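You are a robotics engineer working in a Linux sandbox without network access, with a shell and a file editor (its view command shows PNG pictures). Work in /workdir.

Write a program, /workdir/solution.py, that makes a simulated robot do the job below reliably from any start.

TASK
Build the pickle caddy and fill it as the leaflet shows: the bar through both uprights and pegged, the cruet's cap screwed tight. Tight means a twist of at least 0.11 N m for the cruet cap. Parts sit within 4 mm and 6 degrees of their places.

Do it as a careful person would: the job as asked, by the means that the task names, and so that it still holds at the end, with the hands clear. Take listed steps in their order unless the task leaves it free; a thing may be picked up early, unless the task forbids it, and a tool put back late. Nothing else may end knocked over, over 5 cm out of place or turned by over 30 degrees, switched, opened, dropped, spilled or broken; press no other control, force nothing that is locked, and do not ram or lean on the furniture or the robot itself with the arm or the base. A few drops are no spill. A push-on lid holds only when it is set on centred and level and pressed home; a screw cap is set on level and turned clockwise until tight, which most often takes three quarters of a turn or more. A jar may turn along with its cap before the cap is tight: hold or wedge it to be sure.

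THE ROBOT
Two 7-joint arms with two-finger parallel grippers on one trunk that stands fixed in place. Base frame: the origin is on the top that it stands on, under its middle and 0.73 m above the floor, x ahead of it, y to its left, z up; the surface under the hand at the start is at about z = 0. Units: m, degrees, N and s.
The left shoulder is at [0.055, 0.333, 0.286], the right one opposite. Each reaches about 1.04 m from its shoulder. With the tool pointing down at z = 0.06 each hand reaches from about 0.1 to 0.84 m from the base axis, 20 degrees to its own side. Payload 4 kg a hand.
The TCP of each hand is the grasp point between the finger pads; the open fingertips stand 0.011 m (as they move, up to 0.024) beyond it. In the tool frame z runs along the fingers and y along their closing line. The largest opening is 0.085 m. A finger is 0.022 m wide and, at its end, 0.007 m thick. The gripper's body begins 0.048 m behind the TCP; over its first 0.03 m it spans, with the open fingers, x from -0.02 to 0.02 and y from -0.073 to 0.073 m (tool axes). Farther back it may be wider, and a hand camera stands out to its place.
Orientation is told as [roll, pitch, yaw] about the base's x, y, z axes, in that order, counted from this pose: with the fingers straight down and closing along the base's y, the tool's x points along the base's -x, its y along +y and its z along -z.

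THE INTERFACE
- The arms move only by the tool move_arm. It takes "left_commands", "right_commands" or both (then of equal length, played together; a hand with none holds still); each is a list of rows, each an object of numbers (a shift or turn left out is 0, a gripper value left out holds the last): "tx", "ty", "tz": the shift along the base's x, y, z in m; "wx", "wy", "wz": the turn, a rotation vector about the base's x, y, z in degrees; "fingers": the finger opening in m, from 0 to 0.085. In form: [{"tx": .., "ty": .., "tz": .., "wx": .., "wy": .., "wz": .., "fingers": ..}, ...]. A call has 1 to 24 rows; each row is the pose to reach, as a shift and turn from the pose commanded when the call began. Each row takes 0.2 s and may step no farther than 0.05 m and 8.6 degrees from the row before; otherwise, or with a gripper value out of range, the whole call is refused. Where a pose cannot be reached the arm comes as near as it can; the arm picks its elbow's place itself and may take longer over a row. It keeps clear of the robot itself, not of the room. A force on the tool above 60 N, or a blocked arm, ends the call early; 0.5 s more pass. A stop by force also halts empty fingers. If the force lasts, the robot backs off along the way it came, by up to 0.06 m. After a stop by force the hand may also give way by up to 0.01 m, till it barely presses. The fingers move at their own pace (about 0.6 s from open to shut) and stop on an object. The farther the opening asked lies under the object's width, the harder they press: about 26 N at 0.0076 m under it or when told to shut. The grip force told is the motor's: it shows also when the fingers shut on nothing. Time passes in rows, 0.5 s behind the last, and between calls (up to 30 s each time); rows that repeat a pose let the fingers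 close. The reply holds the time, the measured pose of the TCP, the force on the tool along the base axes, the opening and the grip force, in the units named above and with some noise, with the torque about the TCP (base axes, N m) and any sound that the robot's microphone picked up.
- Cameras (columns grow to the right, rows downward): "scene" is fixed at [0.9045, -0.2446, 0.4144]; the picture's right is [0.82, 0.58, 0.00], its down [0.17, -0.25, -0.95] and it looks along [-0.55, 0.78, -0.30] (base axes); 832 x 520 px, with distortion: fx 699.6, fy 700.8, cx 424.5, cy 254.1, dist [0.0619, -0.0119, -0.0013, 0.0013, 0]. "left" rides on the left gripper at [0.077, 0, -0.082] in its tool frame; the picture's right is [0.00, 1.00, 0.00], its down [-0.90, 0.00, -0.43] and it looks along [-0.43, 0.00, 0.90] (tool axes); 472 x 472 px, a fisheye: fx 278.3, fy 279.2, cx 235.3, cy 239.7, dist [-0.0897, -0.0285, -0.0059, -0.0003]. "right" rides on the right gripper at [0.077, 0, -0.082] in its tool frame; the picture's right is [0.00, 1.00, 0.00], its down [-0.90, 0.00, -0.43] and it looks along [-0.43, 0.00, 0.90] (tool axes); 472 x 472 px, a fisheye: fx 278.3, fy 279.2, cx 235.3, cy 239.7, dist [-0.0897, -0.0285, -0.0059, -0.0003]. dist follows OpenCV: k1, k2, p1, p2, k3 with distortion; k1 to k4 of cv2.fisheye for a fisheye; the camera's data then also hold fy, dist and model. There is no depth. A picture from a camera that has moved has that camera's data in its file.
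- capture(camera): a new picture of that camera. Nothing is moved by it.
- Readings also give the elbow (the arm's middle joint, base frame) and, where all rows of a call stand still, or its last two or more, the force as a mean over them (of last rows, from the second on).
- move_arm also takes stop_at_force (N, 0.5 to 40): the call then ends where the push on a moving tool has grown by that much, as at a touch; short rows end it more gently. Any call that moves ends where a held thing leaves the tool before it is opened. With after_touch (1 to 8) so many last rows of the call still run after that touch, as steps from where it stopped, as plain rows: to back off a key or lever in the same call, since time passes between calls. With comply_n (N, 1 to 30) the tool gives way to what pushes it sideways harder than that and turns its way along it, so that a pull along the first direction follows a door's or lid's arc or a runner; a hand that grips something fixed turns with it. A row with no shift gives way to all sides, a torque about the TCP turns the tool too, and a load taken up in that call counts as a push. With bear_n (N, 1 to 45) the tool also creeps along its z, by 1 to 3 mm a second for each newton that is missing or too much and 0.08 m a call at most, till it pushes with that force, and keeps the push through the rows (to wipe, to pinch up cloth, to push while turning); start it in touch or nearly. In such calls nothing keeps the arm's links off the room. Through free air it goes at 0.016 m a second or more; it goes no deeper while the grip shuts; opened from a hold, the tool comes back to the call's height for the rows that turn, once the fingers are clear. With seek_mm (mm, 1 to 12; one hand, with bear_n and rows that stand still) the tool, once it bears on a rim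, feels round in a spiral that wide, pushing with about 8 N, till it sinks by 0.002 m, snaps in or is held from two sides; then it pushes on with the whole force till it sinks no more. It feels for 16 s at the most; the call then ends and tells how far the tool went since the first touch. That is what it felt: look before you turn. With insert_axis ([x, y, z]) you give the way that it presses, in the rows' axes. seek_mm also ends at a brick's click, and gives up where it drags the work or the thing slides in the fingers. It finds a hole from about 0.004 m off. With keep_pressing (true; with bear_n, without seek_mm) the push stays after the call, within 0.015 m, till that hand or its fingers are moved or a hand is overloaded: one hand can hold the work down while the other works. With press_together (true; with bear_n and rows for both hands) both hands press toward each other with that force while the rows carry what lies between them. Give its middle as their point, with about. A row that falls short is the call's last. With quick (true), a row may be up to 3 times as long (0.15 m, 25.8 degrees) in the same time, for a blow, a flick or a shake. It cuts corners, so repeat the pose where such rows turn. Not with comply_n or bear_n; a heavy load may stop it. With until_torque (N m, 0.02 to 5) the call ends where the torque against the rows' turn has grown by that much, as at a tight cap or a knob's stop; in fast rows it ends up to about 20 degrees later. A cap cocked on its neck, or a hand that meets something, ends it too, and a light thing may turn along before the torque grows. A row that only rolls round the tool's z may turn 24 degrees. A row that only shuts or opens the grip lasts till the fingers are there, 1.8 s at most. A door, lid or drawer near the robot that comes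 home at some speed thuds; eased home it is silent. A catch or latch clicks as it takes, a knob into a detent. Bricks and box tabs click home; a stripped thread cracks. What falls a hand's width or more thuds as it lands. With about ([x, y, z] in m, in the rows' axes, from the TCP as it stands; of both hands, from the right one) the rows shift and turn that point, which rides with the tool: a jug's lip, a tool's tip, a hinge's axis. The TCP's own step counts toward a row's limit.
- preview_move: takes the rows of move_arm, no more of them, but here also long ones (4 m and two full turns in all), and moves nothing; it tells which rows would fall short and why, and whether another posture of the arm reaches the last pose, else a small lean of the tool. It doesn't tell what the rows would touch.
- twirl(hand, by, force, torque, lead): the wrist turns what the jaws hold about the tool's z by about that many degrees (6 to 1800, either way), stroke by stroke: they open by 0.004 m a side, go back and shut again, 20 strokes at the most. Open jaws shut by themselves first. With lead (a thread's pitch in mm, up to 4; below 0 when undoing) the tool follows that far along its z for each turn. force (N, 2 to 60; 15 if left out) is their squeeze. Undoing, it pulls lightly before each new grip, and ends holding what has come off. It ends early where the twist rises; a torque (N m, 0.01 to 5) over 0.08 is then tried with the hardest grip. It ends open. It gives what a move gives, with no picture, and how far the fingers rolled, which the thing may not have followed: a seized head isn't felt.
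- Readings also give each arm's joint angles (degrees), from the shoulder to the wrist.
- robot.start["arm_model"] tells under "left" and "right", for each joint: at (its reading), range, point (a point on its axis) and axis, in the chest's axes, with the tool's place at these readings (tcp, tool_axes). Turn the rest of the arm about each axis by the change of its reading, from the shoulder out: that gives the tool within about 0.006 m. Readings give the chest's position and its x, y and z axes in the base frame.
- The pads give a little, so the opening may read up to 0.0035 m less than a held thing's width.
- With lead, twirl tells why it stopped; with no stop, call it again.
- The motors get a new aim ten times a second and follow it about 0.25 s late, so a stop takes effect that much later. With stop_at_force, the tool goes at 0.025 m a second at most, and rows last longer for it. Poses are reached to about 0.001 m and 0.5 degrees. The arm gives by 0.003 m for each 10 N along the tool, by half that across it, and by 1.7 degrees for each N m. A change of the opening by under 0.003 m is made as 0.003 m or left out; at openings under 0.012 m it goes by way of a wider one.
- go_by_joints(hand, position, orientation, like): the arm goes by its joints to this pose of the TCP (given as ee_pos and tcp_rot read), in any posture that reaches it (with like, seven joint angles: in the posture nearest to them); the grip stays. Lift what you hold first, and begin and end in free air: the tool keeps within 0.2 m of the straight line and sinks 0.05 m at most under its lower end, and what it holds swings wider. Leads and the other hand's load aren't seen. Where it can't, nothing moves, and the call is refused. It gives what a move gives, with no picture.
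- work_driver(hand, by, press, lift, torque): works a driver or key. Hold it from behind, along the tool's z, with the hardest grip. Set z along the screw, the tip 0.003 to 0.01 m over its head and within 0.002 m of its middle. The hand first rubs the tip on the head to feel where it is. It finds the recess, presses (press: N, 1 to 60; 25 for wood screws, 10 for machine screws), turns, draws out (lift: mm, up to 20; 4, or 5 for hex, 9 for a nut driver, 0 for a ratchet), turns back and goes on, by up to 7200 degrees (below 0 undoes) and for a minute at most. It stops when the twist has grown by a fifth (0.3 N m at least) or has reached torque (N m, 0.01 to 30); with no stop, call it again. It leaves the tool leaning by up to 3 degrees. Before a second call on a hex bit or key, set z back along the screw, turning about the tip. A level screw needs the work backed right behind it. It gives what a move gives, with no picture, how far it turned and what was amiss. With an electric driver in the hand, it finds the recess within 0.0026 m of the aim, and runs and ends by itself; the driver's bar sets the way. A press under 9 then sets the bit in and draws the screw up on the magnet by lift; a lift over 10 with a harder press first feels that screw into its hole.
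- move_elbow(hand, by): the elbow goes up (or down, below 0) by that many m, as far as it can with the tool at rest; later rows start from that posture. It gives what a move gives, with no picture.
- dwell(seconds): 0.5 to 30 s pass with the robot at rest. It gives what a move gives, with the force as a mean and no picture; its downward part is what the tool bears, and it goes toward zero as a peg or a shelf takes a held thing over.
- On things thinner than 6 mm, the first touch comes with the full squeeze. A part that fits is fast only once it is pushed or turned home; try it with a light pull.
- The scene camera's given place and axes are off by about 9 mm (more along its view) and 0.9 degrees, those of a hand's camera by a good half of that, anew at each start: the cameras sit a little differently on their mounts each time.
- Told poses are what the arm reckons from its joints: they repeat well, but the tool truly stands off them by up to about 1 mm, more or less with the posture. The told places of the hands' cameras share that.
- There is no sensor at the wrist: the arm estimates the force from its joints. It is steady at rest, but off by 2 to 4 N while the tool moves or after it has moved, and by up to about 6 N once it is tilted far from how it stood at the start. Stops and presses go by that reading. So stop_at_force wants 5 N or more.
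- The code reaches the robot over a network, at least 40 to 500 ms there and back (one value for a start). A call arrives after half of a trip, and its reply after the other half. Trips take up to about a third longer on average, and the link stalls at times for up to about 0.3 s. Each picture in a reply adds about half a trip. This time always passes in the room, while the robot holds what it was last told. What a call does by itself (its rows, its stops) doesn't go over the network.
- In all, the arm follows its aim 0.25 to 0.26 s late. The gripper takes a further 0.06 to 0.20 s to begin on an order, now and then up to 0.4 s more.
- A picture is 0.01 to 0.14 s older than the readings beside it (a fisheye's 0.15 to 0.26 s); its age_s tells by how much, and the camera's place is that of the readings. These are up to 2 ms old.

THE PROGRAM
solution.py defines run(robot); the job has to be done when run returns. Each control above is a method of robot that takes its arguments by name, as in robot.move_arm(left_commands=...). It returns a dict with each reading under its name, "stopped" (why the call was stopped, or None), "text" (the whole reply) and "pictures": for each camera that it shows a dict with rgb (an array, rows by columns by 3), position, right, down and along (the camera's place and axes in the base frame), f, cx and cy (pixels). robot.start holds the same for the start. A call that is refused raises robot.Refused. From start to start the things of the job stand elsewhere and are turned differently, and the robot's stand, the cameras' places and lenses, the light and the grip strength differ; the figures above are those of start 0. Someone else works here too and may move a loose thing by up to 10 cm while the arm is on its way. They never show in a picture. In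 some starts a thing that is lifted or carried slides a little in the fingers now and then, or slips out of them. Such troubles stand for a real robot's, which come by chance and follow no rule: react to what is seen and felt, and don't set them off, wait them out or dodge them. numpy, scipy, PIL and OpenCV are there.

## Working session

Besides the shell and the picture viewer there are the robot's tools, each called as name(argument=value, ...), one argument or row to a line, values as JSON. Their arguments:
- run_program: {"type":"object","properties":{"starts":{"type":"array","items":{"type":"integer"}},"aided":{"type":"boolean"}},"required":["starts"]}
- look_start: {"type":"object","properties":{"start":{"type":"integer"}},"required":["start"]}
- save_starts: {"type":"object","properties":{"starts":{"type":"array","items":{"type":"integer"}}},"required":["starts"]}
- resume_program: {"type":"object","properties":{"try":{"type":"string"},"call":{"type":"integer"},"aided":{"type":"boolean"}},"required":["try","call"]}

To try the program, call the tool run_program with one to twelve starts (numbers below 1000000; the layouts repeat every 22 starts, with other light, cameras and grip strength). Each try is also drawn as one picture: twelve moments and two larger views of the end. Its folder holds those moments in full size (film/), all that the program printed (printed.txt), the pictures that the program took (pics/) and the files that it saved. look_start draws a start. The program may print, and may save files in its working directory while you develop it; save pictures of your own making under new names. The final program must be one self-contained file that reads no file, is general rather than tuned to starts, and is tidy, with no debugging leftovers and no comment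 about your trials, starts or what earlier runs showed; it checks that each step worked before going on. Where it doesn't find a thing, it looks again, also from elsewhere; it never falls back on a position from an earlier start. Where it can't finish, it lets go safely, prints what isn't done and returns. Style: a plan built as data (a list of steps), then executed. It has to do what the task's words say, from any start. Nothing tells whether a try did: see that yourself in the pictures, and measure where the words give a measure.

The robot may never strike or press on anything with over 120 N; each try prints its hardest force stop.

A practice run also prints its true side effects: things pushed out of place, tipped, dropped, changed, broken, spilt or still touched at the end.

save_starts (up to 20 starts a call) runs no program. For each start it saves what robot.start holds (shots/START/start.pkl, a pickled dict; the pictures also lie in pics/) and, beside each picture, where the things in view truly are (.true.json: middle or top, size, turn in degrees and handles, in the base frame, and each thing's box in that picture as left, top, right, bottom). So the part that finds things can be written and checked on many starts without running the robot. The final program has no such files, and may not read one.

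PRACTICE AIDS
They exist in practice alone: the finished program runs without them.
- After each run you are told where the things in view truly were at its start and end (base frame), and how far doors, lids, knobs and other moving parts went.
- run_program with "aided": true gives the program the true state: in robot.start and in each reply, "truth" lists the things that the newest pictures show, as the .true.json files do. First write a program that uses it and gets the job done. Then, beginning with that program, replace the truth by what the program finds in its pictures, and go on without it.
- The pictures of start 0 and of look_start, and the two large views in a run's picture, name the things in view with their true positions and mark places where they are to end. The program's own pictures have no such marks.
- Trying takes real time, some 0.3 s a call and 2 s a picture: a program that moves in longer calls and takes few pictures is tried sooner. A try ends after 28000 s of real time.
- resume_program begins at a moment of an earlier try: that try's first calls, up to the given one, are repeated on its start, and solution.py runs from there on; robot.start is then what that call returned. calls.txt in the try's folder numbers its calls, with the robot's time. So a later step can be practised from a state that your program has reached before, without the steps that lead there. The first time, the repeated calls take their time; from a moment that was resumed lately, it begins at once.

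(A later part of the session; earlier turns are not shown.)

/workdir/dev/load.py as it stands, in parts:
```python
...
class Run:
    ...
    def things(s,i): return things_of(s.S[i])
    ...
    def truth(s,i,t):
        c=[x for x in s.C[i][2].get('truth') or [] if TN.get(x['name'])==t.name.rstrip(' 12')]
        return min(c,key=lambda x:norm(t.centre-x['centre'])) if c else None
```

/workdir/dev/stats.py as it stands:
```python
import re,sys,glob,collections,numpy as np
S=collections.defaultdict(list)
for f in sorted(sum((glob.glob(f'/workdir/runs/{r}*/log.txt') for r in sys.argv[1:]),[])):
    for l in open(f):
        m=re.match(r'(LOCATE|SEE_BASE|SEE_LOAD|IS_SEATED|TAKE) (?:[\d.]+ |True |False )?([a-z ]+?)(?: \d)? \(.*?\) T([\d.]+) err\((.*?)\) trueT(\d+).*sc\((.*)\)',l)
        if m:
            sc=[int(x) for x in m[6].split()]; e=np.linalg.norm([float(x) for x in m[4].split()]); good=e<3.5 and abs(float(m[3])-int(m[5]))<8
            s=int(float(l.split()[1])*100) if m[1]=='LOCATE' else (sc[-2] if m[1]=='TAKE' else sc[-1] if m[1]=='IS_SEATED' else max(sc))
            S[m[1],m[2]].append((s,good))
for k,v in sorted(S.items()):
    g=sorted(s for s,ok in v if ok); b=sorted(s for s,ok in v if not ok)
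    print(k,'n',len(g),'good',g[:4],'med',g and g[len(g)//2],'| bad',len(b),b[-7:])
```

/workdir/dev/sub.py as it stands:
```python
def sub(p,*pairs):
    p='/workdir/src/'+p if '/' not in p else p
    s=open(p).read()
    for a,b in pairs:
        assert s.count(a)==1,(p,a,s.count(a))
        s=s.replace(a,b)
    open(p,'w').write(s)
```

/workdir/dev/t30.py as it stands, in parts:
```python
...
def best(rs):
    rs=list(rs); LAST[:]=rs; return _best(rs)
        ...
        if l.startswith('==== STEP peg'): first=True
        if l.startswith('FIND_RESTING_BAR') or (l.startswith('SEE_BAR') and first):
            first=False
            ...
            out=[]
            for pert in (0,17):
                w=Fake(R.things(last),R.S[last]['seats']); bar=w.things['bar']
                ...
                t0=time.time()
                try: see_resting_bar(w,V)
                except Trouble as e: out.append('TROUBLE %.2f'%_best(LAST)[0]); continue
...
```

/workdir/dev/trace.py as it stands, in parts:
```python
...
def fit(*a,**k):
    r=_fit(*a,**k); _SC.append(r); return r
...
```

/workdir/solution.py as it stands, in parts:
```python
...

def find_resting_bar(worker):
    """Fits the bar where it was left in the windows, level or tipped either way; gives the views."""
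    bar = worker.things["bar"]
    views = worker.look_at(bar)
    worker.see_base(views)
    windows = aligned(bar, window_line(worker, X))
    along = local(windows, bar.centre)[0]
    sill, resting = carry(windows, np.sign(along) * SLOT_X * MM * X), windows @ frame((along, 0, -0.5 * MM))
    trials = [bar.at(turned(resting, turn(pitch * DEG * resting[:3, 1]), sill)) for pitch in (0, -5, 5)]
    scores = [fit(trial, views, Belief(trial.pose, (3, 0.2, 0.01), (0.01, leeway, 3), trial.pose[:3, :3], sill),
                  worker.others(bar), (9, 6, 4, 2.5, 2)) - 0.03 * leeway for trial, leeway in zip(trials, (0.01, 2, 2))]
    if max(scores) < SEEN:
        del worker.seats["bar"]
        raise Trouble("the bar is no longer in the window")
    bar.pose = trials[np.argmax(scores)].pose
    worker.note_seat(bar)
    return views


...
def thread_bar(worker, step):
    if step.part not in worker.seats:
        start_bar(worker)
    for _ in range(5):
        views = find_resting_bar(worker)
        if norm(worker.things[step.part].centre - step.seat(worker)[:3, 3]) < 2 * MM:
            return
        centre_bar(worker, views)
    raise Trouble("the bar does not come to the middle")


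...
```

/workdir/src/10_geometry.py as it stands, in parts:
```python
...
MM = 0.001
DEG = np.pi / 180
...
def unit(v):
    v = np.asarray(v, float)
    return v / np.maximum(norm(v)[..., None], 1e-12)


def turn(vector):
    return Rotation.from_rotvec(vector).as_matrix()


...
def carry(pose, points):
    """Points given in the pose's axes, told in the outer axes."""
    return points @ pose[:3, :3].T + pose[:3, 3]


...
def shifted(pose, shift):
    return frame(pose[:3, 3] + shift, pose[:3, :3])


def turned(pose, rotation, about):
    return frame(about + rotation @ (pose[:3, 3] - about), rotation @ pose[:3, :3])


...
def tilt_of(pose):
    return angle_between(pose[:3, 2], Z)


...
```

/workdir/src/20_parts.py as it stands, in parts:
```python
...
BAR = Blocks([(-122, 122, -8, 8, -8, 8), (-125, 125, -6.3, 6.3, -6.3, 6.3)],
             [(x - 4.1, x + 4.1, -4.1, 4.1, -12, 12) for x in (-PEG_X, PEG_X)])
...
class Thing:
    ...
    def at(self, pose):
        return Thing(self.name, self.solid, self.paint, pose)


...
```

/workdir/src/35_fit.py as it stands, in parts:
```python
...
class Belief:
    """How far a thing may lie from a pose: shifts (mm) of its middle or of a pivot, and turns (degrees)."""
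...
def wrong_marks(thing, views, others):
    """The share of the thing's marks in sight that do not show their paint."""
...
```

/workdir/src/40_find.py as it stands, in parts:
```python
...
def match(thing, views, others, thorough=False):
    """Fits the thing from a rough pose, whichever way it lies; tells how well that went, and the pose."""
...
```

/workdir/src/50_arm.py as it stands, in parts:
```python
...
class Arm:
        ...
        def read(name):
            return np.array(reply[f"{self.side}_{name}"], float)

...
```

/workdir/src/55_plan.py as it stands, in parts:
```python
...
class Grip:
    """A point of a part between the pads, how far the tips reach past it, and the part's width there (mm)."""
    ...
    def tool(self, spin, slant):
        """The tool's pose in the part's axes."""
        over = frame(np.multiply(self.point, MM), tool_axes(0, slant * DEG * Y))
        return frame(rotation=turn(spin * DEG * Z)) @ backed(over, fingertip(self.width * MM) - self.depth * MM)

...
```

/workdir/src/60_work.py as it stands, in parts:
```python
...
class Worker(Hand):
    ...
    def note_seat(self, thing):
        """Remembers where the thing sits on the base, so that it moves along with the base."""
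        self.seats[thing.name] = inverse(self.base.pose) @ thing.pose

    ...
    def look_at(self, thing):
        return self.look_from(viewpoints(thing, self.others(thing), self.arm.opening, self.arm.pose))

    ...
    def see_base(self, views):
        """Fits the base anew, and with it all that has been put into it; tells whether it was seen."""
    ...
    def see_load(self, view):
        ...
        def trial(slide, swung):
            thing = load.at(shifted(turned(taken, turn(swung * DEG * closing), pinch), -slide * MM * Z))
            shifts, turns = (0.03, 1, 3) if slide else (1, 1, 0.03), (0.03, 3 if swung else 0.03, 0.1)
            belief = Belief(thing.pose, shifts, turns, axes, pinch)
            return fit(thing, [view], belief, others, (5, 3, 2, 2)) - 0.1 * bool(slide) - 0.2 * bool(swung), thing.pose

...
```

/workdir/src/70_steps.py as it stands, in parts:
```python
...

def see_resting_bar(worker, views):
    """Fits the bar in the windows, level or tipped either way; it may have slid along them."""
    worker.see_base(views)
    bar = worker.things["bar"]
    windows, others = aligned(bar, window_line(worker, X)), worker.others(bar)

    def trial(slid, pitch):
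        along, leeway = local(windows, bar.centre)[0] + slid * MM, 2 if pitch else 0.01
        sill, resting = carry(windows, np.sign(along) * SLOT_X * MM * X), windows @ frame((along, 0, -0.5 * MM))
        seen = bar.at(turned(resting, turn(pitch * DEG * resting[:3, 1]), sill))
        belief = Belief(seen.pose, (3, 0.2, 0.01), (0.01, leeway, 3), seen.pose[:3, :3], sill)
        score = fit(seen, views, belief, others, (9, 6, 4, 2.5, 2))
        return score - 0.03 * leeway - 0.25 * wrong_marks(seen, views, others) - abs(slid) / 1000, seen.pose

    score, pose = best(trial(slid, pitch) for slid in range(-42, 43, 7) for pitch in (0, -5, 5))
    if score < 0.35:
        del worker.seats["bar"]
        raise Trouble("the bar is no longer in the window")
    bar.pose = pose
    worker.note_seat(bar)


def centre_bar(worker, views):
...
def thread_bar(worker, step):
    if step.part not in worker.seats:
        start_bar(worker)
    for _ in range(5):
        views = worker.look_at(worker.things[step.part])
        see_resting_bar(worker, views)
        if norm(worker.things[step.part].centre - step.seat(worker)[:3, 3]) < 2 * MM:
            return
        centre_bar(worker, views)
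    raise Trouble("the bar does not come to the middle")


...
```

View /tmp/a.png

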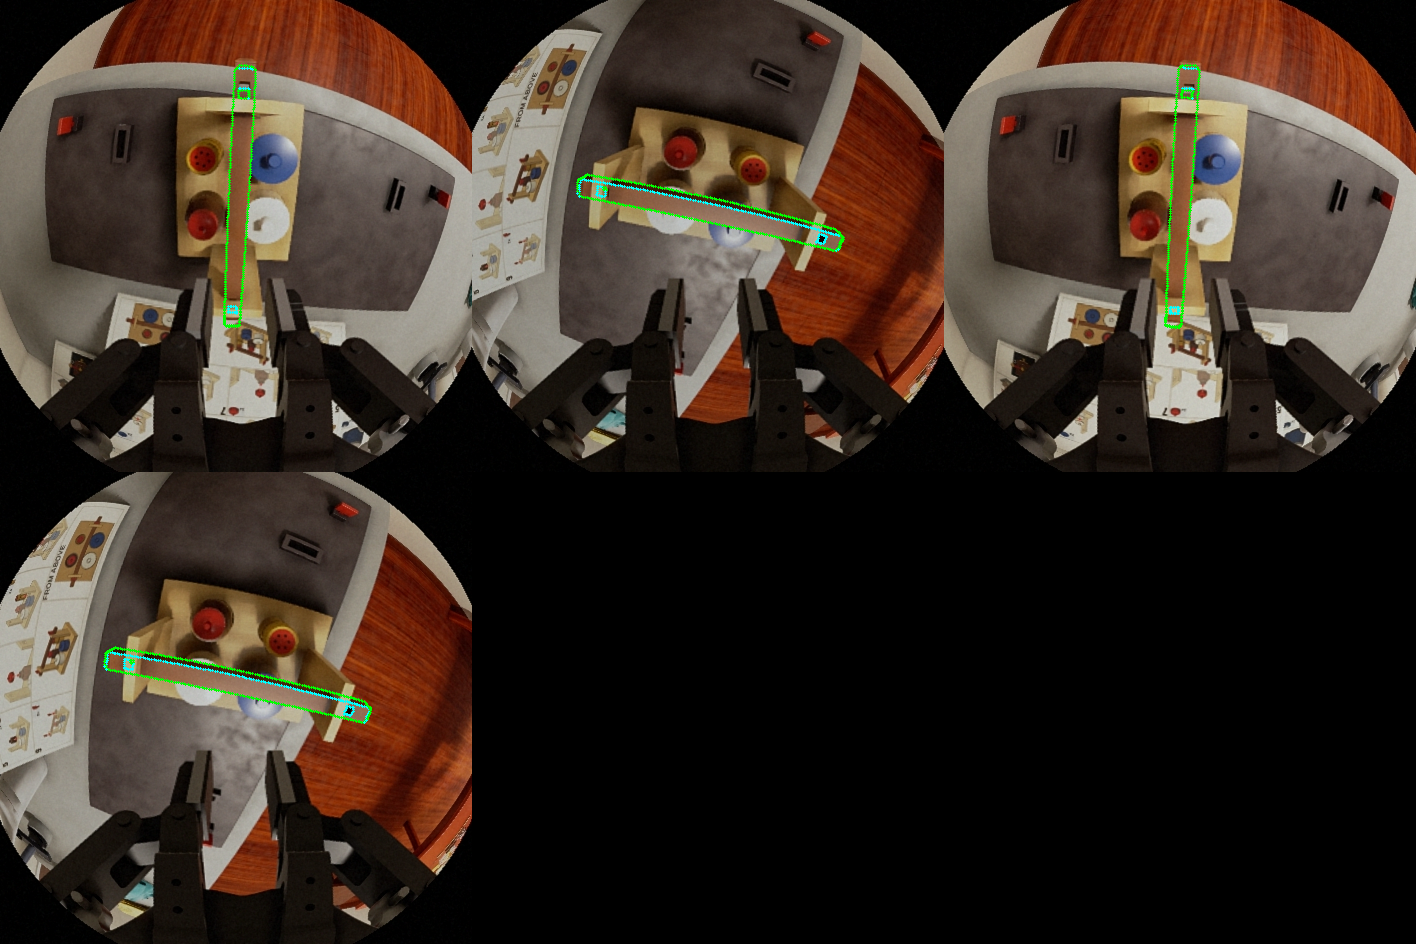

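```bash
cd /workdir/dev; export OMP_NUM_THREADS=1 OPENBLAS_NUM_THREADS=1; grep -h "SEE_LOAD" ../runs/02[678]_*/log.txt ../runs/030_*/log.txt | grep -v "slide-\?0\.[0-9] " | awk '{print $4,$5}' | sed 's/ (.*//' | sort | uniq -c; grep "SEE_LOAD" ../runs/02[678]_*/log.txt ../runs/030_*/log.txt | grep -v "slide-\?[01]\.[0-9] " | sed 's/..\/runs\///; s/\/log.txt:SEE_LOAD//; s/inhand.*sc/sc/' | cut -c1-150 | head -50
```

```text
      4 bar
     12 blue crock
      2 blue lid
      1 cruet
      6 peg 1
      1 peg 2
      1 shaker
     13 upright 1
     11 upright 2
      1 white lid
026_start11 True slide3.3 upright 2 (339.4 688.1 113.6) T0.1 err(0.4 0.1 0.6) trueT0 yawerr0.4 sc(78 57 61 53 48 44) cpu0
026_start14 True slide4.1 blue crock (321.3 826.8 60.1) T0.7 err(0.3 -0.2 2.1) trueT2 sc(46 46 28 25 24 30) cpu0
026_start15 False slide35.0 upright 2 (390.5 738.3 80.6) T0.2 err(-1.5 -16.7 -13.4) trueT16 yawerr1.1 sc(7 27 9 33 6 30) cpu2
026_start15 False slide35.0 upright 2 (440.2 850.8 109.8) T0.1 err(-1.8 -17.2 -13.2) trueT16 yawerr1.1 sc(7 27 6 34 6 31) cpu1
026_start19 True slide19.3 white lid (439.7 610.5 70.9) T0.0 err(-0.3 -1.5 -19.1) trueT0 sc(45 31 18 57 5 6) cpu0
026_start19 True slide4.1 shaker (370.6 686.1 80.5) T0.1 err(0.6 -0.9 2.5) trueT0 sc(51 45 42 36 38 38) cpu0
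026_start26 True slide-2.0 upright 2 (442.4 452.4 109.7) T12.4 err(2.4 -1.6 0.7) trueT5 yawerr-0.4 sc(6 20 9 26 4 21) cpu1
026_start26 True slide13.3 upright 2 (437.9 448.3 97.2) T0.4 err(-0.1 -0.7 -9.8) trueT8 yawerr-0.6 sc(6 58 9 42 7 58) cpu2
026_start26 True slide11.9 upright 2 (441.4 449.3 110.6) T0.3 err(0.4 -1.7 -8.4) trueT8 yawerr-0.1 sc(8 51 10 24 6 59) cpu1
026_start26 False slide35.0 upright 2 (440.8 446.8 84.2) T12.2 err(0.8 -3.2 -33.8) trueT8 yawerr-0.2 sc(7 21 7 41 5 24) cpu2
026_start26 True slide8.5 upright 2 (406.8 327.9 47.9) T84.3 err(-2.2 -2.1 2.9) trueT83 yawerr-4.6 sc(8 17 16 23 8 60) cpu1
026_start5 True slide2.0 blue crock (336.9 489.7 61.0) T0.4 err(-1.1 0.7 -2.0) trueT1 sc(50 43 44 30 21 28) cpu0
027_start23 True slide14.4 blue crock (403.5 719.2 70.0) T0.3 err(0.5 -1.8 -2.0) trueT0 sc(17 14 26 23 16 24) cpu1
027_start23 True slide14.0 blue crock (403.6 718.8 70.5) T0.5 err(0.6 -1.2 -1.5) trueT1 sc(16 15 25 30 16 23) cpu1
027_start23 True slide14.1 blue crock (403.0 718.8 69.9) T0.1 err(0.0 -1.2 -2.1) trueT0 sc(15 15 26 30 17 24) cpu1
027_start23 True slide14.3 blue crock (403.3 719.8 69.9) T0.1 err(0.3 -1.2 -2.1) trueT0 sc(16 15 27 26 18 23) cpu1
027_start23 True slide13.4 blue crock (401.9 716.7 71.0) T0.3 err(-0.1 -1.3 -1.0) trueT1 sc(16 15 27 31 18 25) cpu1
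027_start23 True slide14.2 blue crock (405.3 718.5 69.9) T0.5 err(0.3 -1.5 -2.1) trueT1 sc(20 14 23 24 15 23) cpu1
027_start23 True slide13.3 blue crock (399.6 719.4 70.9) T0.2 err(0.6 -1.6 -1.1) trueT1 sc(16 17 29 32 20 27) cpu1
027_start23 True slide13.1 blue crock (403.5 722.4 70.8) T0.4 err(-0.5 -1.6 -1.2) trueT0 sc(16 15 26 33 17 24) cpu1
027_start23 True slide13.5 blue crock (307.7 856.3 62.2) T0.1 err(-0.3 -1.7 -1.8) trueT1 sc(33 43 56 60 44 32) cpu0
027_start28 True slide6.7 bar (632.8 688.9 135.7) T0.2 err(0.8 0.9 -4.3) trueT3 yawerr0.3 sc(59 59 55 30 28 27) cpu1
028_start37 True slide2.3 peg 1 (388.9 547.9 181.3) T0.1 err(0.9 -0.1 1.3) trueT0 yawerr-0.1 sc(35 41 23 41 29 41) cpu1
028_start38 False slide35.0 bar (283.9 807.3 9.8) T0.3 err(0.9 -1.7 -35.2) trueT0 yawerr0.4 sc(13 8 15 13 9 9) cpu1
028_start43 False slide35.0 upright 1 (384.4 465.5 95.3) T0.5 err(-0.6 6.5 -35.7) trueT1 yawerr-0.6 sc(7 11 14 9 8 14) cpu1
028_start43 False slide35.0 upright 1 (436.5 356.1 109.5) T0.6 err(-1.5 6.1 -35.5) trueT1 yawerr-0.0 sc(9 6 18 12 5 7) cpu1
028_start43 False slide35.0 upright 1 (382.8 460.1 96.0) T0.2 err(-0.2 6.1 -37.0) trueT0 yawerr-1.4 sc(7 8 14 10 9 11) cpu2
028_start43 False slide35.0 upright 1 (439.3 356.0 107.9) T0.1 err(0.3 6.0 -37.1) trueT0 yawerr-1.7 sc(6 6 13 12 6 7) cpu2
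028_start43 False slide35.0 upright 1 (383.0 457.3 81.5) T0.4 err(-1.0 5.3 -33.5) trueT1 yawerr-0.4 sc(8 17 8 12 8 11) cpu1
028_start43 False slide35.0 upright 1 (385.1 459.6 81.7) T0.3 err(0.1 6.6 -35.3) trueT0 yawerr-2.6 sc(8 10 13 10 9 11) cpu2
028_start43 False slide35.0 upright 1 (439.7 356.4 109.8) T0.6 err(0.7 6.4 -32.2) trueT1 yawerr-1.4 sc(6 13 12 13 7 7) cpu1
028_start43 False slide35.0 upright 1 (381.9 459.8 96.0) T0.4 err(-1.1 6.8 -37.0) trueT1 yawerr-1.9 sc(7 8 14 11 8 11) cpu1
028_start43 False slide35.0 upright 1 (439.8 356.9 108.3) T0.2 err(-0.2 6.9 -36.7) trueT0 yawerr-1.9 sc(7 5 12 13 7 7) cpu1
028_start47 True slide4.3 peg 2 (258.7 592.5 194.3) T0.5 err(0.7 -0.5 0.3) trueT0 yawerr-0.5 sc(70 70 61 53 38 32) cpu0
028_start51 True slide29.7 blue lid (325.9 579.9 75.8) T0.4 err(0.9 0.9 -30.2) trueT1 sc(47 31 18 18 20 57) cpu0
030_start40 True slide23.2 upright 1 (413.8 559.7 107.7) T0.6 err(-0.2 -1.3 -1.3) trueT1 yawerr-0.6 sc(51 50 53 52 61 78) cpu1
030_start40 True slide23.2 upright 1 (413.9 560.1 116.8) T0.4 err(-0.1 -0.9 -1.2) trueT1 yawerr-0.5 sc(49 53 56 55 66 82) cpu1
030_start40 True slide5.1 upright 2 (400.6 734.5 125.6) T0.4 err(-0.4 -0.5 -0.4) trueT0 yawerr-0.3 sc(78 78 62 64 50 46) cpu1
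030_start43 True slide4.4 blue crock (424.0 584.6 79.0) T0.4 err(-0.0 -1.4 -0.0) trueT0 sc(47 46 15 12 12 17) cpu0
030_start47 True slide2.0 cruet (320.3 630.9 93.8) T0.2 err(-0.7 -1.1 0.8) trueT0 sc(24 17 33 20 27 19) cpu1
030_start56 True slide29.2 blue lid (409.5 677.5 75.0) T0.3 err(-0.5 -0.5 -29.0) trueT0 sc(42 30 15 19 22 54) cpu0
030_start58 True slide8.0 bar (641.1 717.8 134.6) T0.1 err(-0.9 1.8 -4.4) trueT3 yawerr0.1 sc(64 65 55 50 50 34) cpu0
030_start60 True slide4.2 upright 1 (479.8 618.9 127.9) T0.2 err(-0.2 -1.1 -0.1) trueT0 yawerr-0.5 sc(61 56 52 50 45 45) cpu1
030_start60 True slide4.2 upright 1 (478.9 620.0 117.5) T0.5 err(-0.1 -2.0 -0.5) trueT1 yawerr0.0 sc(69 57 51 49 45 40) cpu1
030_start62 True slide5.3 upright 2 (401.6 736.3 125.7) T0.5 err(-0.4 0.3 -0.3) trueT0 yawerr-0.5 sc(76 76 62 65 53 49) cpu1
030_start62 True slide10.3 bar (425.4 422.3 131.6) T0.2 err(0.4 0.3 -5.4) trueT4 yawerr-0.0 sc(57 61 62 58 57 32) cpu0
030_start62 True slide2.7 peg 1 (413.7 550.7 180.6) T0.1 err(-0.3 -1.3 -3.4) trueT5 yawerr1.1 sc(71 64 55 55 31 25) cpu0
030_start62 True slide2.8 peg 1 (413.7 554.1 183.3) T0.1 err(0.7 -1.9 -3.7) trueT5 yawerr1.1 sc(69 63 52 52 27 26) cpu0
030_start62 True slide4.4 peg 1 (430.5 947.7 58.4) T0.5 err(0.5 -2.3 -4.6) trueT5 yawerr1.0 sc(68 69 63 62 39 31) cpu0
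030_start62 True slide3.9 peg 1 (413.3 555.9 179.4) T0.2 err(0.3 -0.1 -1.6) trueT0 yawerr0.2 sc(73 74 42 42 41 24) cpu0
```

```bash
cd /workdir/dev; export OMP_NUM_THREADS=1 OPENBLAS_NUM_THREADS=1; cat > t32.py <<'EOF'
from load import *
import re
for run in sys.argv[1:]:
    run=os.path.basename(run)
    L=open(f'/workdir/runs/{run}/log.txt').read().split('\n'); R=Run(run); last=None; n=0
    for k,l in enumerate(L):
        m=re.match(r'  #(\d+) capt',l)
        if m: last=int(m.group(1))
        if l.startswith('TAKE bar'): n=0
        if l.startswith('SEE_LOAD') and ' bar ' in l and n==0:
            n+=1
            view=R.view(last); st=R.S[last]; T=R.things(last); load=T['bar']; grip=Grip(*st['grip'])
            others=[t for t in T.values() if t is not load]; closing=view.tool[:3,1]
            taken,across=view.tool@np.array(st['in_hand']),unit(np.cross(closing,Z))
            pinch=carry(taken,np.multiply(grip.point,MM)); axes=np.column_stack([across,closing,np.cross(across,closing)])
            tr=R.truth(last,load)
            def trial(slide,swung,free):
                thing = load.at(shifted(turned(taken, turn(swung * DEG * closing), pinch), -slide * MM * Z))
                shifts, turns = (0.03, 1, 3) if slide else (1, 1, 0.03), (0.03, free, 0.1)
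                s=fit(thing,[view],Belief(thing.pose,shifts,turns,axes,pinch),others,(5,3,2,2))
                return s,'%.2f dz%.1f T%.1f'%(s,(thing.centre-tr['centre'])[2]*1000 if tr else 99,tilt_of(thing.pose)/DEG)
            print(run,last,'trueT',tr and tr['tilt'],'|',trial(0,0,0.03)[1],'|',best(trial(s,0,0.03) for s in (3,7,11,15))[1],'|',best(trial(s,0,3) for s in (3,7,11,15))[1],'|',best(trial(s,w,3) for s in (0,4,10) for w in(-6,6))[1],flush=True)
EOF
python3 t32.py 027_start28 028_start38 ../runs/030_*
```

```text
027_start28 425 trueT 3 | 0.45 dz2.4 T0.2 | 0.59 dz-4.3 T0.2 | 0.73 dz-3.0 T1.6 | 0.63 dz3.4 T4.6
027_start28 457 trueT 0 | 0.75 dz0.8 T0.1 | 0.74 dz0.3 T0.1 | 0.74 dz0.9 T0.2 | 0.74 dz0.1 T0.2
028_start38 406 trueT 0 | 0.22 dz-0.2 T0.3 | 0.25 dz-1.5 T0.3 | 0.28 dz-2.1 T0.3 | 0.16 dz4.8 T5.8
028_start38 430 trueT 0 | 0.81 dz0.8 T0.4 | 0.79 dz-0.4 T0.4 | 0.81 dz-0.4 T0.2 | 0.81 dz0.6 T0.9
028_start38 459 trueT 0 | 0.76 dz0.2 T0.1 | 0.77 dz-0.6 T0.1 | 0.76 dz0.1 T0.5 | 0.76 dz-0.5 T0.1
030_start40 454 trueT 0 | 0.82 dz0.2 T0.2 | 0.82 dz-0.6 T0.2 | 0.82 dz-1.2 T0.5 | 0.80 dz-1.8 T1.1
030_start40 483 trueT 0 | 0.55 dz0.0 T0.1 | 0.57 dz-3.1 T0.1 | 0.56 dz-4.2 T1.3 | 0.57 dz-0.6 T0.7
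030_start41 467 trueT 0 | 0.82 dz-0.3 T0.2 | 0.85 dz-3.7 T0.2 | 0.85 dz-4.2 T0.1 | 0.84 dz-2.2 T0.3
030_start41 496 trueT 0 | 0.60 dz0.1 T0.0 | 0.37 dz-10.5 T0.0 | 0.42 dz-9.1 T2.8 | 0.43 dz-2.4 T3.2
030_start43 456 trueT 0 | 0.91 dz0.4 T0.1 | 0.91 dz0.4 T0.1 | 0.92 dz-0.7 T0.6 | 0.92 dz-1.2 T0.4
030_start43 485 trueT 0 | 0.70 dz0.6 T0.1 | 0.70 dz-1.0 T0.1 | 0.70 dz-0.5 T0.3 | 0.70 dz0.0 T0.7
030_start47 470 trueT 0 | 0.49 dz-0.3 T0.3 | 0.48 dz-1.4 T0.3 | 0.48 dz-2.2 T0.2 | 0.27 dz-3.0 T5.4
030_start47 493 trueT 0 | 0.79 dz-0.4 T0.3 | 0.80 dz-0.7 T0.3 | 0.78 dz-0.6 T0.1 | 0.75 dz-0.1 T0.3
030_start47 522 trueT 0 | 0.78 dz0.5 T0.1 | 0.81 dz-0.9 T0.1 | 0.82 dz-0.9 T0.2 | 0.79 dz-1.2 T0.6
030_start56 494 trueT 0 | 0.81 dz0.1 T0.4 | 0.82 dz-1.0 T0.4 | 0.83 dz-3.5 T1.1 | 0.84 dz-2.5 T0.7
030_start56 523 trueT 0 | 0.67 dz0.4 T0.0 | 0.65 dz-1.9 T0.0 | 0.64 dz-2.6 T0.6 | 0.68 dz-0.1 T0.7
030_start58 479 trueT 0 | 0.80 dz-0.2 T0.5 | 0.79 dz-0.6 T0.5 | 0.79 dz-0.8 T0.5 | 0.75 dz-1.1 T1.4
030_start58 503 trueT 3 | 0.42 dz3.6 T0.1 | 0.65 dz-4.4 T0.1 | 0.77 dz-2.4 T2.3 | 0.77 dz-2.1 T2.3
030_start58 532 trueT 0 | 0.77 dz-0.5 T0.1 | 0.82 dz-3.6 T0.1 | 0.84 dz-3.7 T1.0 | 0.79 dz-1.1 T0.8
030_start59 469 trueT 0 | 0.83 dz-0.3 T0.1 | 0.84 dz-1.6 T0.1 | 0.85 dz-1.6 T0.4 | 0.85 dz-0.6 T0.5
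030_start59 498 trueT 0 | 0.62 dz0.7 T0.1 | 0.57 dz-5.1 T0.1 | 0.57 dz-1.7 T0.4 | 0.64 dz0.2 T0.5
030_start60 480 trueT 0 | 0.37 dz0.0 T0.3 | 0.36 dz0.2 T0.3 | 0.35 dz-0.6 T0.5 | 0.17 dz-8.3 T5.2
030_start60 503 trueT 0 | 0.82 dz0.2 T0.1 | 0.83 dz-1.3 T0.1 | 0.82 dz-0.8 T0.0 | 0.83 dz0.0 T0.2
030_start60 532 trueT 0 | 0.82 dz0.3 T0.1 | 0.83 dz-0.6 T0.1 | 0.82 dz-0.3 T0.2 | 0.82 dz0.4 T0.2
030_start61 555 trueT 0 | 0.82 dz-0.5 T0.2 | 0.82 dz-2.3 T0.2 | 0.83 dz-4.1 T0.9 | 0.84 dz-0.7 T0.4
030_start61 584 trueT 0 | 0.60 dz0.8 T0.0 | 0.55 dz-1.0 T0.0 | 0.54 dz-2.2 T1.5 | 0.57 dz-6.3 T5.2
030_start62 485 trueT 4 | 0.49 dz4.9 T0.2 | 0.62 dz-5.4 T0.2 | 0.78 dz-3.1 T2.5 | 0.85 dz1.8 T5.9
030_start62 520 trueT 0 | 0.39 dz-0.4 T0.1 | 0.40 dz-2.7 T0.1 | 0.39 dz-2.5 T0.5 | 0.39 dz-1.5 T1.4
030_start63 490 trueT 0 | 0.85 dz-0.4 T0.1 | 0.84 dz-0.2 T0.1 | 0.81 dz-2.6 T1.3 | 0.78 dz-0.8 T0.9
030_start63 519 trueT 0 | 0.59 dz0.7 T0.0 | 0.60 dz-1.0 T0.0 | 0.60 dz-1.4 T0.2 | 0.49 dz-1.0 T2.1
030_start64 534 trueT 0 | 0.82 dz-0.3 T0.1 | 0.83 dz-1.5 T0.1 | 0.83 dz-3.8 T1.2 | 0.84 dz-0.5 T0.5
030_start64 563 trueT 0 | 0.55 dz-0.1 T0.1 | 0.54 dz-4.4 T0.1 | 0.53 dz-5.3 T1.3 | 0.54 dz-1.0 T1.2
```

```bash
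cd /workdir/dev; export OMP_NUM_THREADS=1 OPENBLAS_NUM_THREADS=1; python3 - <<'EOF'
from sub import sub
sub('70_steps.py',('''        score = fit(seen, views, belief, others, (9, 6, 4, 2.5, 2))
        return score - 0.03 * leeway - 0.25 * wrong_marks(seen, views, others) - abs(slid) / 1000, seen.pose

    score, pose = best(trial(slid, pitch) for slid in range(-42, 43, 7) for pitch in (0, -5, 5))
    if score < 0.35:''','''        score = fit(seen, views, belief, others, (9, 6, 4, 2.5, 2))
        return score - 0.03 * leeway - 0.1 * bool(slid) - 0.15 * wrong_marks(seen, views, others), seen.pose

    score, pose = best(trial(slid, pitch) for slid in range(-42, 43, 7) for pitch in (0, -5, 5))
    if score < 0.35:'''),
('''def see_resting_bar(worker, views):
    """Fits the bar in the windows, level or tipped either way; it may have slid along them."""
    worker.see_base(views)
    bar = worker.things["bar"]
''','''def find_resting_bar(worker):
    """Fits the bar in the windows, where it may have tipped either way and slid along; gives the views."""
    bar = worker.things["bar"]
    views = worker.look_at(bar)
    worker.see_base(views)
'''),
('''    bar.pose = pose
    worker.note_seat(bar)
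''','''    bar.pose = pose
    worker.note_seat(bar)
    return views
'''),
('''        views = worker.look_at(worker.things[step.part])
        see_resting_bar(worker, views)
''','''        views = find_resting_bar(worker)
'''))
sub('60_work.py',('''            shifts, turns = (0.03, 1, 3) if slide else (1, 1, 0.03), (0.03, 3 if swung else 0.03, 0.1)
''','''            swings = swung or (slide and load.solid is BAR)
            shifts, turns = (0.03, 1, 3) if slide else (1, 1, 0.03), (0.03, 3 if swings else 0.03, 0.1)
'''))
EOF
python3 - <<'EOF'
s=open('/workdir/dev/t30.py').read()
s=s.replace("if l.startswith('FIND_RESTING_BAR') or (l.startswith('SEE_BAR') and first):","if l.startswith('FIND_RESTING_BAR'):").replace("try: see_resting_bar(w,V)","w.look_at=lambda t:V\n                try: find_resting_bar(w)").replace("for pert in (0,17):","for pert in (0,-13):")
open('/workdir/dev/t30.py','w').write(s)
EOF
(python3 t30.py 030_start62 030_start43 030_start41 030_start56 030_start47 030_start40 028_start37 028_start38 028_start39 > /tmp/o1.txt 2>&1 &  python3 t30.py 030_start58 030_start59 030_start60 030_start61 030_start63 030_start64 028_start42 028_start51 027_start28 > /tmp/o2.txt 2>&1; wait); cat /tmp/o1.txt /tmp/o2.txt | cut -c5- | sed 's/FIND_RES//; s/ [0-9]s//g'
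```

```text
start62 508  err[ 0.1 -0.7 -1.1] sc0.59 second0.43 | err[ 0.3 -0.4 -0.4] sc0.66 second0.36
start62 537  err[0.  0.3 0. ] sc0.49 second0.43 | err[-0.   1.4  0. ] sc0.57 second0.44
start43 473  err[ 0.  -1.2  0. ] sc0.73 second0.47 | err[ 0.1 -2.4  0. ] sc0.70 second0.49
start43 502  err[-0.2 -1.1  0. ] sc0.77 second0.40 | err[-0.2 -1.1  0. ] sc0.67 second0.50
start41 484  err[-0.  0.  0.] sc0.74 second0.40 | err[-0.1 -1.8  0. ] sc0.71 second0.46
start41 513  err[0.5 0.1 0. ] sc0.77 second0.48 | err[ 0.5 -0.   0. ] sc0.67 second0.53
start56 511  err[ 0.6 -0.7  0. ] sc0.73 second0.42 | err[ 0.3 -2.3  1. ] sc0.67 second0.52
start56 540  err[ 0.6 -0.1  0. ] sc0.75 second0.44 | err[ 0.6 -0.   0. ] sc0.66 second0.53
start47 510  err[-0.  -0.7 -0. ] sc0.65 second0.38 | err[ 0.2 -0.7 -0. ] sc0.56 second0.38
start47 539  err[-1.3 -0.7  0. ] sc0.50 second0.35 | err[-0.1 -0.6  0. ] sc0.46 second0.41
start40 471  err[ 0.1 -0.8  1. ] sc0.67 second0.39 | err[ 0.1 -1.1  1. ] sc0.57 second0.49
start40 500  err[-0.6 -0.5  0. ] sc0.69 second0.40 | err[-0.5 -1.1  0.3] sc0.63 second0.51
start37 572  err[ 0.3 -0.7  0. ] sc0.74 second0.45 | err[ 0.3 -1.5  0. ] sc0.74 second0.51
start37 607  err[-0.1  0.1  0. ] sc0.76 second0.45 | err[-0.2 -0.2  0. ] sc0.77 second0.52
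start38 447  err[ 2.2 -0.8 -0. ] sc0.63 second0.35 | err[ 2.2 -0.8 -0. ] sc0.53 second0.43
start38 476  err[ 2.3 -0.6 -0. ] sc0.61 second0.43 | err[ 2.5 -0.6 -0. ] sc0.51 second0.49
start39 512  err[ 0.5 -0.6  0. ] sc0.68 second0.44 | err[ 0.2 -1.8  0.8] sc0.66 second0.40
start39 541  err[ 0.1 -0.2  0. ] sc0.83 second0.43 | err[ 0.1 -0.2  0. ] sc0.83 second0.52
start39 559  err[ 0.6 -0.7  0. ] sc0.83 second0.48 | err[ 0.3 -1.5  0. ] sc0.81 second0.48
start39 577  err[ 0.1 -0.5  0. ] sc0.67 second0.42 | err[ 0.1 -1.4  1.7] sc0.68 second0.46
start58 520  err[-0.5  0.4 -0.5] sc0.63 second0.49 | err[-0.6  0.4 -0.8] sc0.73 second0.37
start58 549  err[-1.6  0.6  0. ] sc0.64 second0.42 | err[-0.7  0.7  0. ] sc0.67 second0.41
start58 567  err[-0.7  0.5  0. ] sc0.70 second0.44 | err[-0.2  0.5  0. ] sc0.70 second0.52
start58 585  err[-0.6  0.2  0. ] sc0.65 second0.38 | err[-0.3  0.3  0. ] sc0.66 second0.45
start58 603  err[-0.6  0.8  0. ] sc0.63 second0.42 | err[-0.6  0.8  0.5] sc0.55 second0.52
start59 486  err[ 0.4  0.6 -0. ] sc0.74 second0.49 | err[ 0.4 -1.1 -0. ] sc0.69 second0.47
start59 515  err[0.2 1.  0. ] sc0.63 second0.43 | err[0.2 1.  0. ] sc0.53 second0.48
start60 520  err[ 1.5 -0.4 -0. ] sc0.71 second0.40 | err[ 1.7 -0.4 -0. ] sc0.61 second0.51
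start60 549  err[ 0.2 -0.9  0. ] sc0.63 second0.43 | err[ 0.8 -0.9  0.2] sc0.60 second0.50
start61 572  err[0.8 0.3 0. ] sc0.76 second0.46 | err[ 0.3 -1.   0. ] sc0.74 second0.49
start61 601  err[-0.1 -0.1  0. ] sc0.76 second0.45 | err[-0.6 -1.7  0.9] sc0.69 second0.55
start63 507  err[ 1. -0. -0.] sc0.71 second0.44 | err[ 0.9 -2.5 -0. ] sc0.66 second0.46
start63 536  err[ 0.7 -0.3  0. ] sc0.66 second0.41 | err[ 1.  -2.   1.6] sc0.67 second0.45
start64 551  err[-0.4 -0.3  0. ] sc0.73 second0.42 | err[-0.4 -0.3  0. ] sc0.63 second0.51
start64 580  err[-0.3  0.6  0. ] sc0.70 second0.37 | err[-0.4  0.3  0. ] sc0.68 second0.36
start64 598  err[-0.4  0.3  0. ] sc0.69 second0.42 | err[-0.3 -0.6  0.6] sc0.60 second0.48
start42 521  err[0.3 1.4 0. ] sc0.71 second0.43 | err[0.3 0.2 0. ] sc0.68 second0.45
start42 550  err[-0.3  0.9  0. ] sc0.74 second0.41 | err[-0.3  0.8  0. ] sc0.64 second0.47
start51 481  err[0.1 0.8 0. ] sc0.76 second0.47 | err[0.1 0.9 0. ] sc0.66 second0.57
start51 510  err[0.3 2.4 0. ] sc0.79 second0.48 | err[0.3 2.6 0. ] sc0.69 second0.58
start28 445  err[-0.2 -0.8 -0. ] sc0.67 second0.40 | err[ 0.1 -0.8 -0. ] sc0.58 second0.50
start28 474  err[-0.2 -1.1  0. ] sc0.66 second0.43 | err[ 0.2 -1.1  0.4] sc0.57 second0.50
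```

```bash
cd /workdir; for d in runs/030_*; do echo -n "${d:14} "; awk '/==== STEP peg/{f=1} f&&/^SEE_BAR/{print; f=0}' $d/log.txt | sed -E 's/.*err(\([^)]*\)) trueT.*seat(\([^)]*\)) sc(.*) cpu.*/err\1 seat\2 \3/' | paste - -; done; grep -c "stopped in row" runs/030_*/log.txt | paste -s | sed 's/runs\/030_start//g; s/\/log.txt//g'; grep "TROUBLE" runs/030_*/log.txt | sed 's/runs\/030_//; s/\/log.txt//'; cd dev; python3 stats.py 030 2>&1 | cut -c1-200 | head -40
```

```text
40 err(-0.6 -0.2 0.0) seat(0.7 -0.3 130.0) (79)	err(-0.6 -0.5 0.0) seat(0.2 -0.4 130.0) (65)
41 err(0.5 -0.3 0.0) seat(1.2 0.5 130.0) (82)	err(0.5 -0.6 0.0) seat(0.8 0.5 130.0) (70)
43 err(-0.3 -0.5 0.0) seat(0.9 0.6 130.0) (81)	err(-0.0 -1.4 0.0) seat(0.2 0.3 130.0) (70)
47 err(-0.7 -0.7 0.0) seat(-0.3 -0.6 130.0) (74)	err(0.3 -0.5 0.0) seat(0.5 -0.2 130.0) (57)
56 err(0.1 -0.6 0.0) seat(-0.7 0.0 130.0) (74)	err(0.4 -0.2 0.0) seat(0.2 0.2 130.0) (73)
58 err(-0.6 0.6 0.0) seat(0.4 -0.8 130.0) (78)	err(-0.1 -0.2 0.0) seat(1.0 -0.5 130.0) (77)
59 err(0.1 0.9 0.0) seat(0.6 0.1 130.0) (79)	err(0.3 0.7 0.0) seat(0.0 -0.1 130.0) (63)
60 err(0.1 -0.8 0.0) seat(1.0 0.0 130.0) (73)	err(1.0 -0.9 0.0) seat(0.1 0.2 130.0) (68)
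61 err(-0.2 0.0 0.0) seat(-0.3 -0.0 130.0) (78)	err(0.6 0.4 0.0) seat(-0.7 -0.2 130.0) (67)
62 err(-1.3 19.9 -0.0) seat(-0.3 0.3 130.0) (70)	
63 err(0.6 -1.0 0.0) seat(-0.6 0.5 130.0) (75)	err(0.8 -0.8 0.0) seat(-1.9 0.2 130.0) (65)
64 err(-0.3 -0.2 0.0) seat(-0.2 0.0 130.0) (81)	err(-0.3 0.4 0.0) seat(-0.8 -0.1 130.0) (67)
40:5	41:3	43:7	47:9	56:5	58:10	59:9	60:9	61:16	62:48	63:4	64:9
start40:!!!! TROUBLE the cruet is no longer where it was
start43:!!!! TROUBLE the fingers did not close on the white crock as they should
start56:!!!! TROUBLE the cap is no longer where it was
start56:!!!! TROUBLE the cap cannot be reached
start60:!!!! TROUBLE the cruet slipped out of the fingers
start61:!!!! TROUBLE the fingers did not close on the cap as they should
start61:!!!! TROUBLE the cap slipped out of the fingers
start61:!!!! TROUBLE there is no free way for the hand
start62:!!!! TROUBLE the peg 1 did not go into its seat
start62:!!!! TROUBLE the peg 1 did not go into its seat
start62:!!!! TROUBLE the peg 1 did not go into its seat
start62:!!!! TROUBLE the peg 1 did not go into its seat
start62:!!!! TROUBLE the peg 1 did not go into its seat
start64:!!!! TROUBLE the cruet slipped out of the fingers
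('IS_SEATED', 'blue crock') n 12 good [56, 62, 69, 70] med 71 | bad 0 []
('IS_SEATED', 'blue lid') n 23 good [61, 66, 68, 71] med 75 | bad 0 []
('IS_SEATED', 'cap') n 35 good [72, 74, 75, 76] med 80 | bad 0 []
('IS_SEATED', 'cruet') n 12 good [44, 49, 52, 54] med 57 | bad 0 []
('IS_SEATED', 'peg') n 44 good [48, 54, 54, 55] med 70 | bad 0 []
('IS_SEATED', 'shaker') n 23 good [41, 45, 57, 58] med 70 | bad 0 []
('IS_SEATED', 'upright') n 46 good [64, 65, 71, 71] med 81 | bad 0 []
('IS_SEATED', 'white crock') n 12 good [79, 80, 81, 82] med 83 | bad 0 []
('IS_SEATED', 'white lid') n 23 good [59, 61, 61, 62] med 73 | bad 0 []
('LOCATE', 'bar') n 15 good [55, 56, 56, 56] med 62 | bad 0 []
('LOCATE', 'blue crock') n 18 good [56, 60, 62, 63] med 66 | bad 0 []
('LOCATE', 'blue lid') n 14 good [67, 71, 72, 73] med 80 | bad 0 []
('LOCATE', 'cap') n 32 good [59, 63, 64, 66] med 79 | bad 0 []
('LOCATE', 'cruet') n 27 good [50, 51, 54, 56] med 62 | bad 0 []
('LOCATE', 'peg') n 27 good [48, 71, 73, 73] med 77 | bad 0 []
('LOCATE', 'shaker') n 13 good [41, 42, 56, 60] med 63 | bad 0 []
('LOCATE', 'upright') n 24 good [75, 75, 77, 78] med 84 | bad 0 []
('LOCATE', 'white crock') n 16 good [69, 73, 75, 76] med 78 | bad 0 []
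('LOCATE', 'white lid') n 19 good [74, 75, 78, 78] med 84 | bad 0 []
('SEE_BASE', 'base') n 659 good [21, 28, 29, 29] med 86 | bad 0 []
('TAKE', 'bar') n 29 good [57, 59, 69, 72] med 81 | bad 2 [59, 72]
('TAKE', 'blue crock') n 18 good [49, 51, 57, 57] med 67 | bad 0 []
('TAKE', 'blue lid') n 14 good [73, 76, 77, 77] med 79 | bad 0 []
('TAKE', 'cap') n 21 good [52, 54, 63, 64] med 77 | bad 0 []
('TAKE', 'cruet') n 23 good [33, 42, 47, 48] med 56 | bad 0 []
('TAKE', 'peg') n 27 good [58, 74, 75, 76] med 81 | bad 0 []
('TAKE', 'shaker') n 12 good [70, 74, 75, 75] med 76 | bad 0 []
('TAKE', 'upright') n 24 good [76, 82, 82, 82] med 88 | bad 0 []
('TAKE', 'white crock') n 14 good [70, 70, 71, 71] med 78 | bad 0 []
('TAKE', 'white lid') n 19 good [62, 64, 71, 72] med 83 | bad 0 []
```

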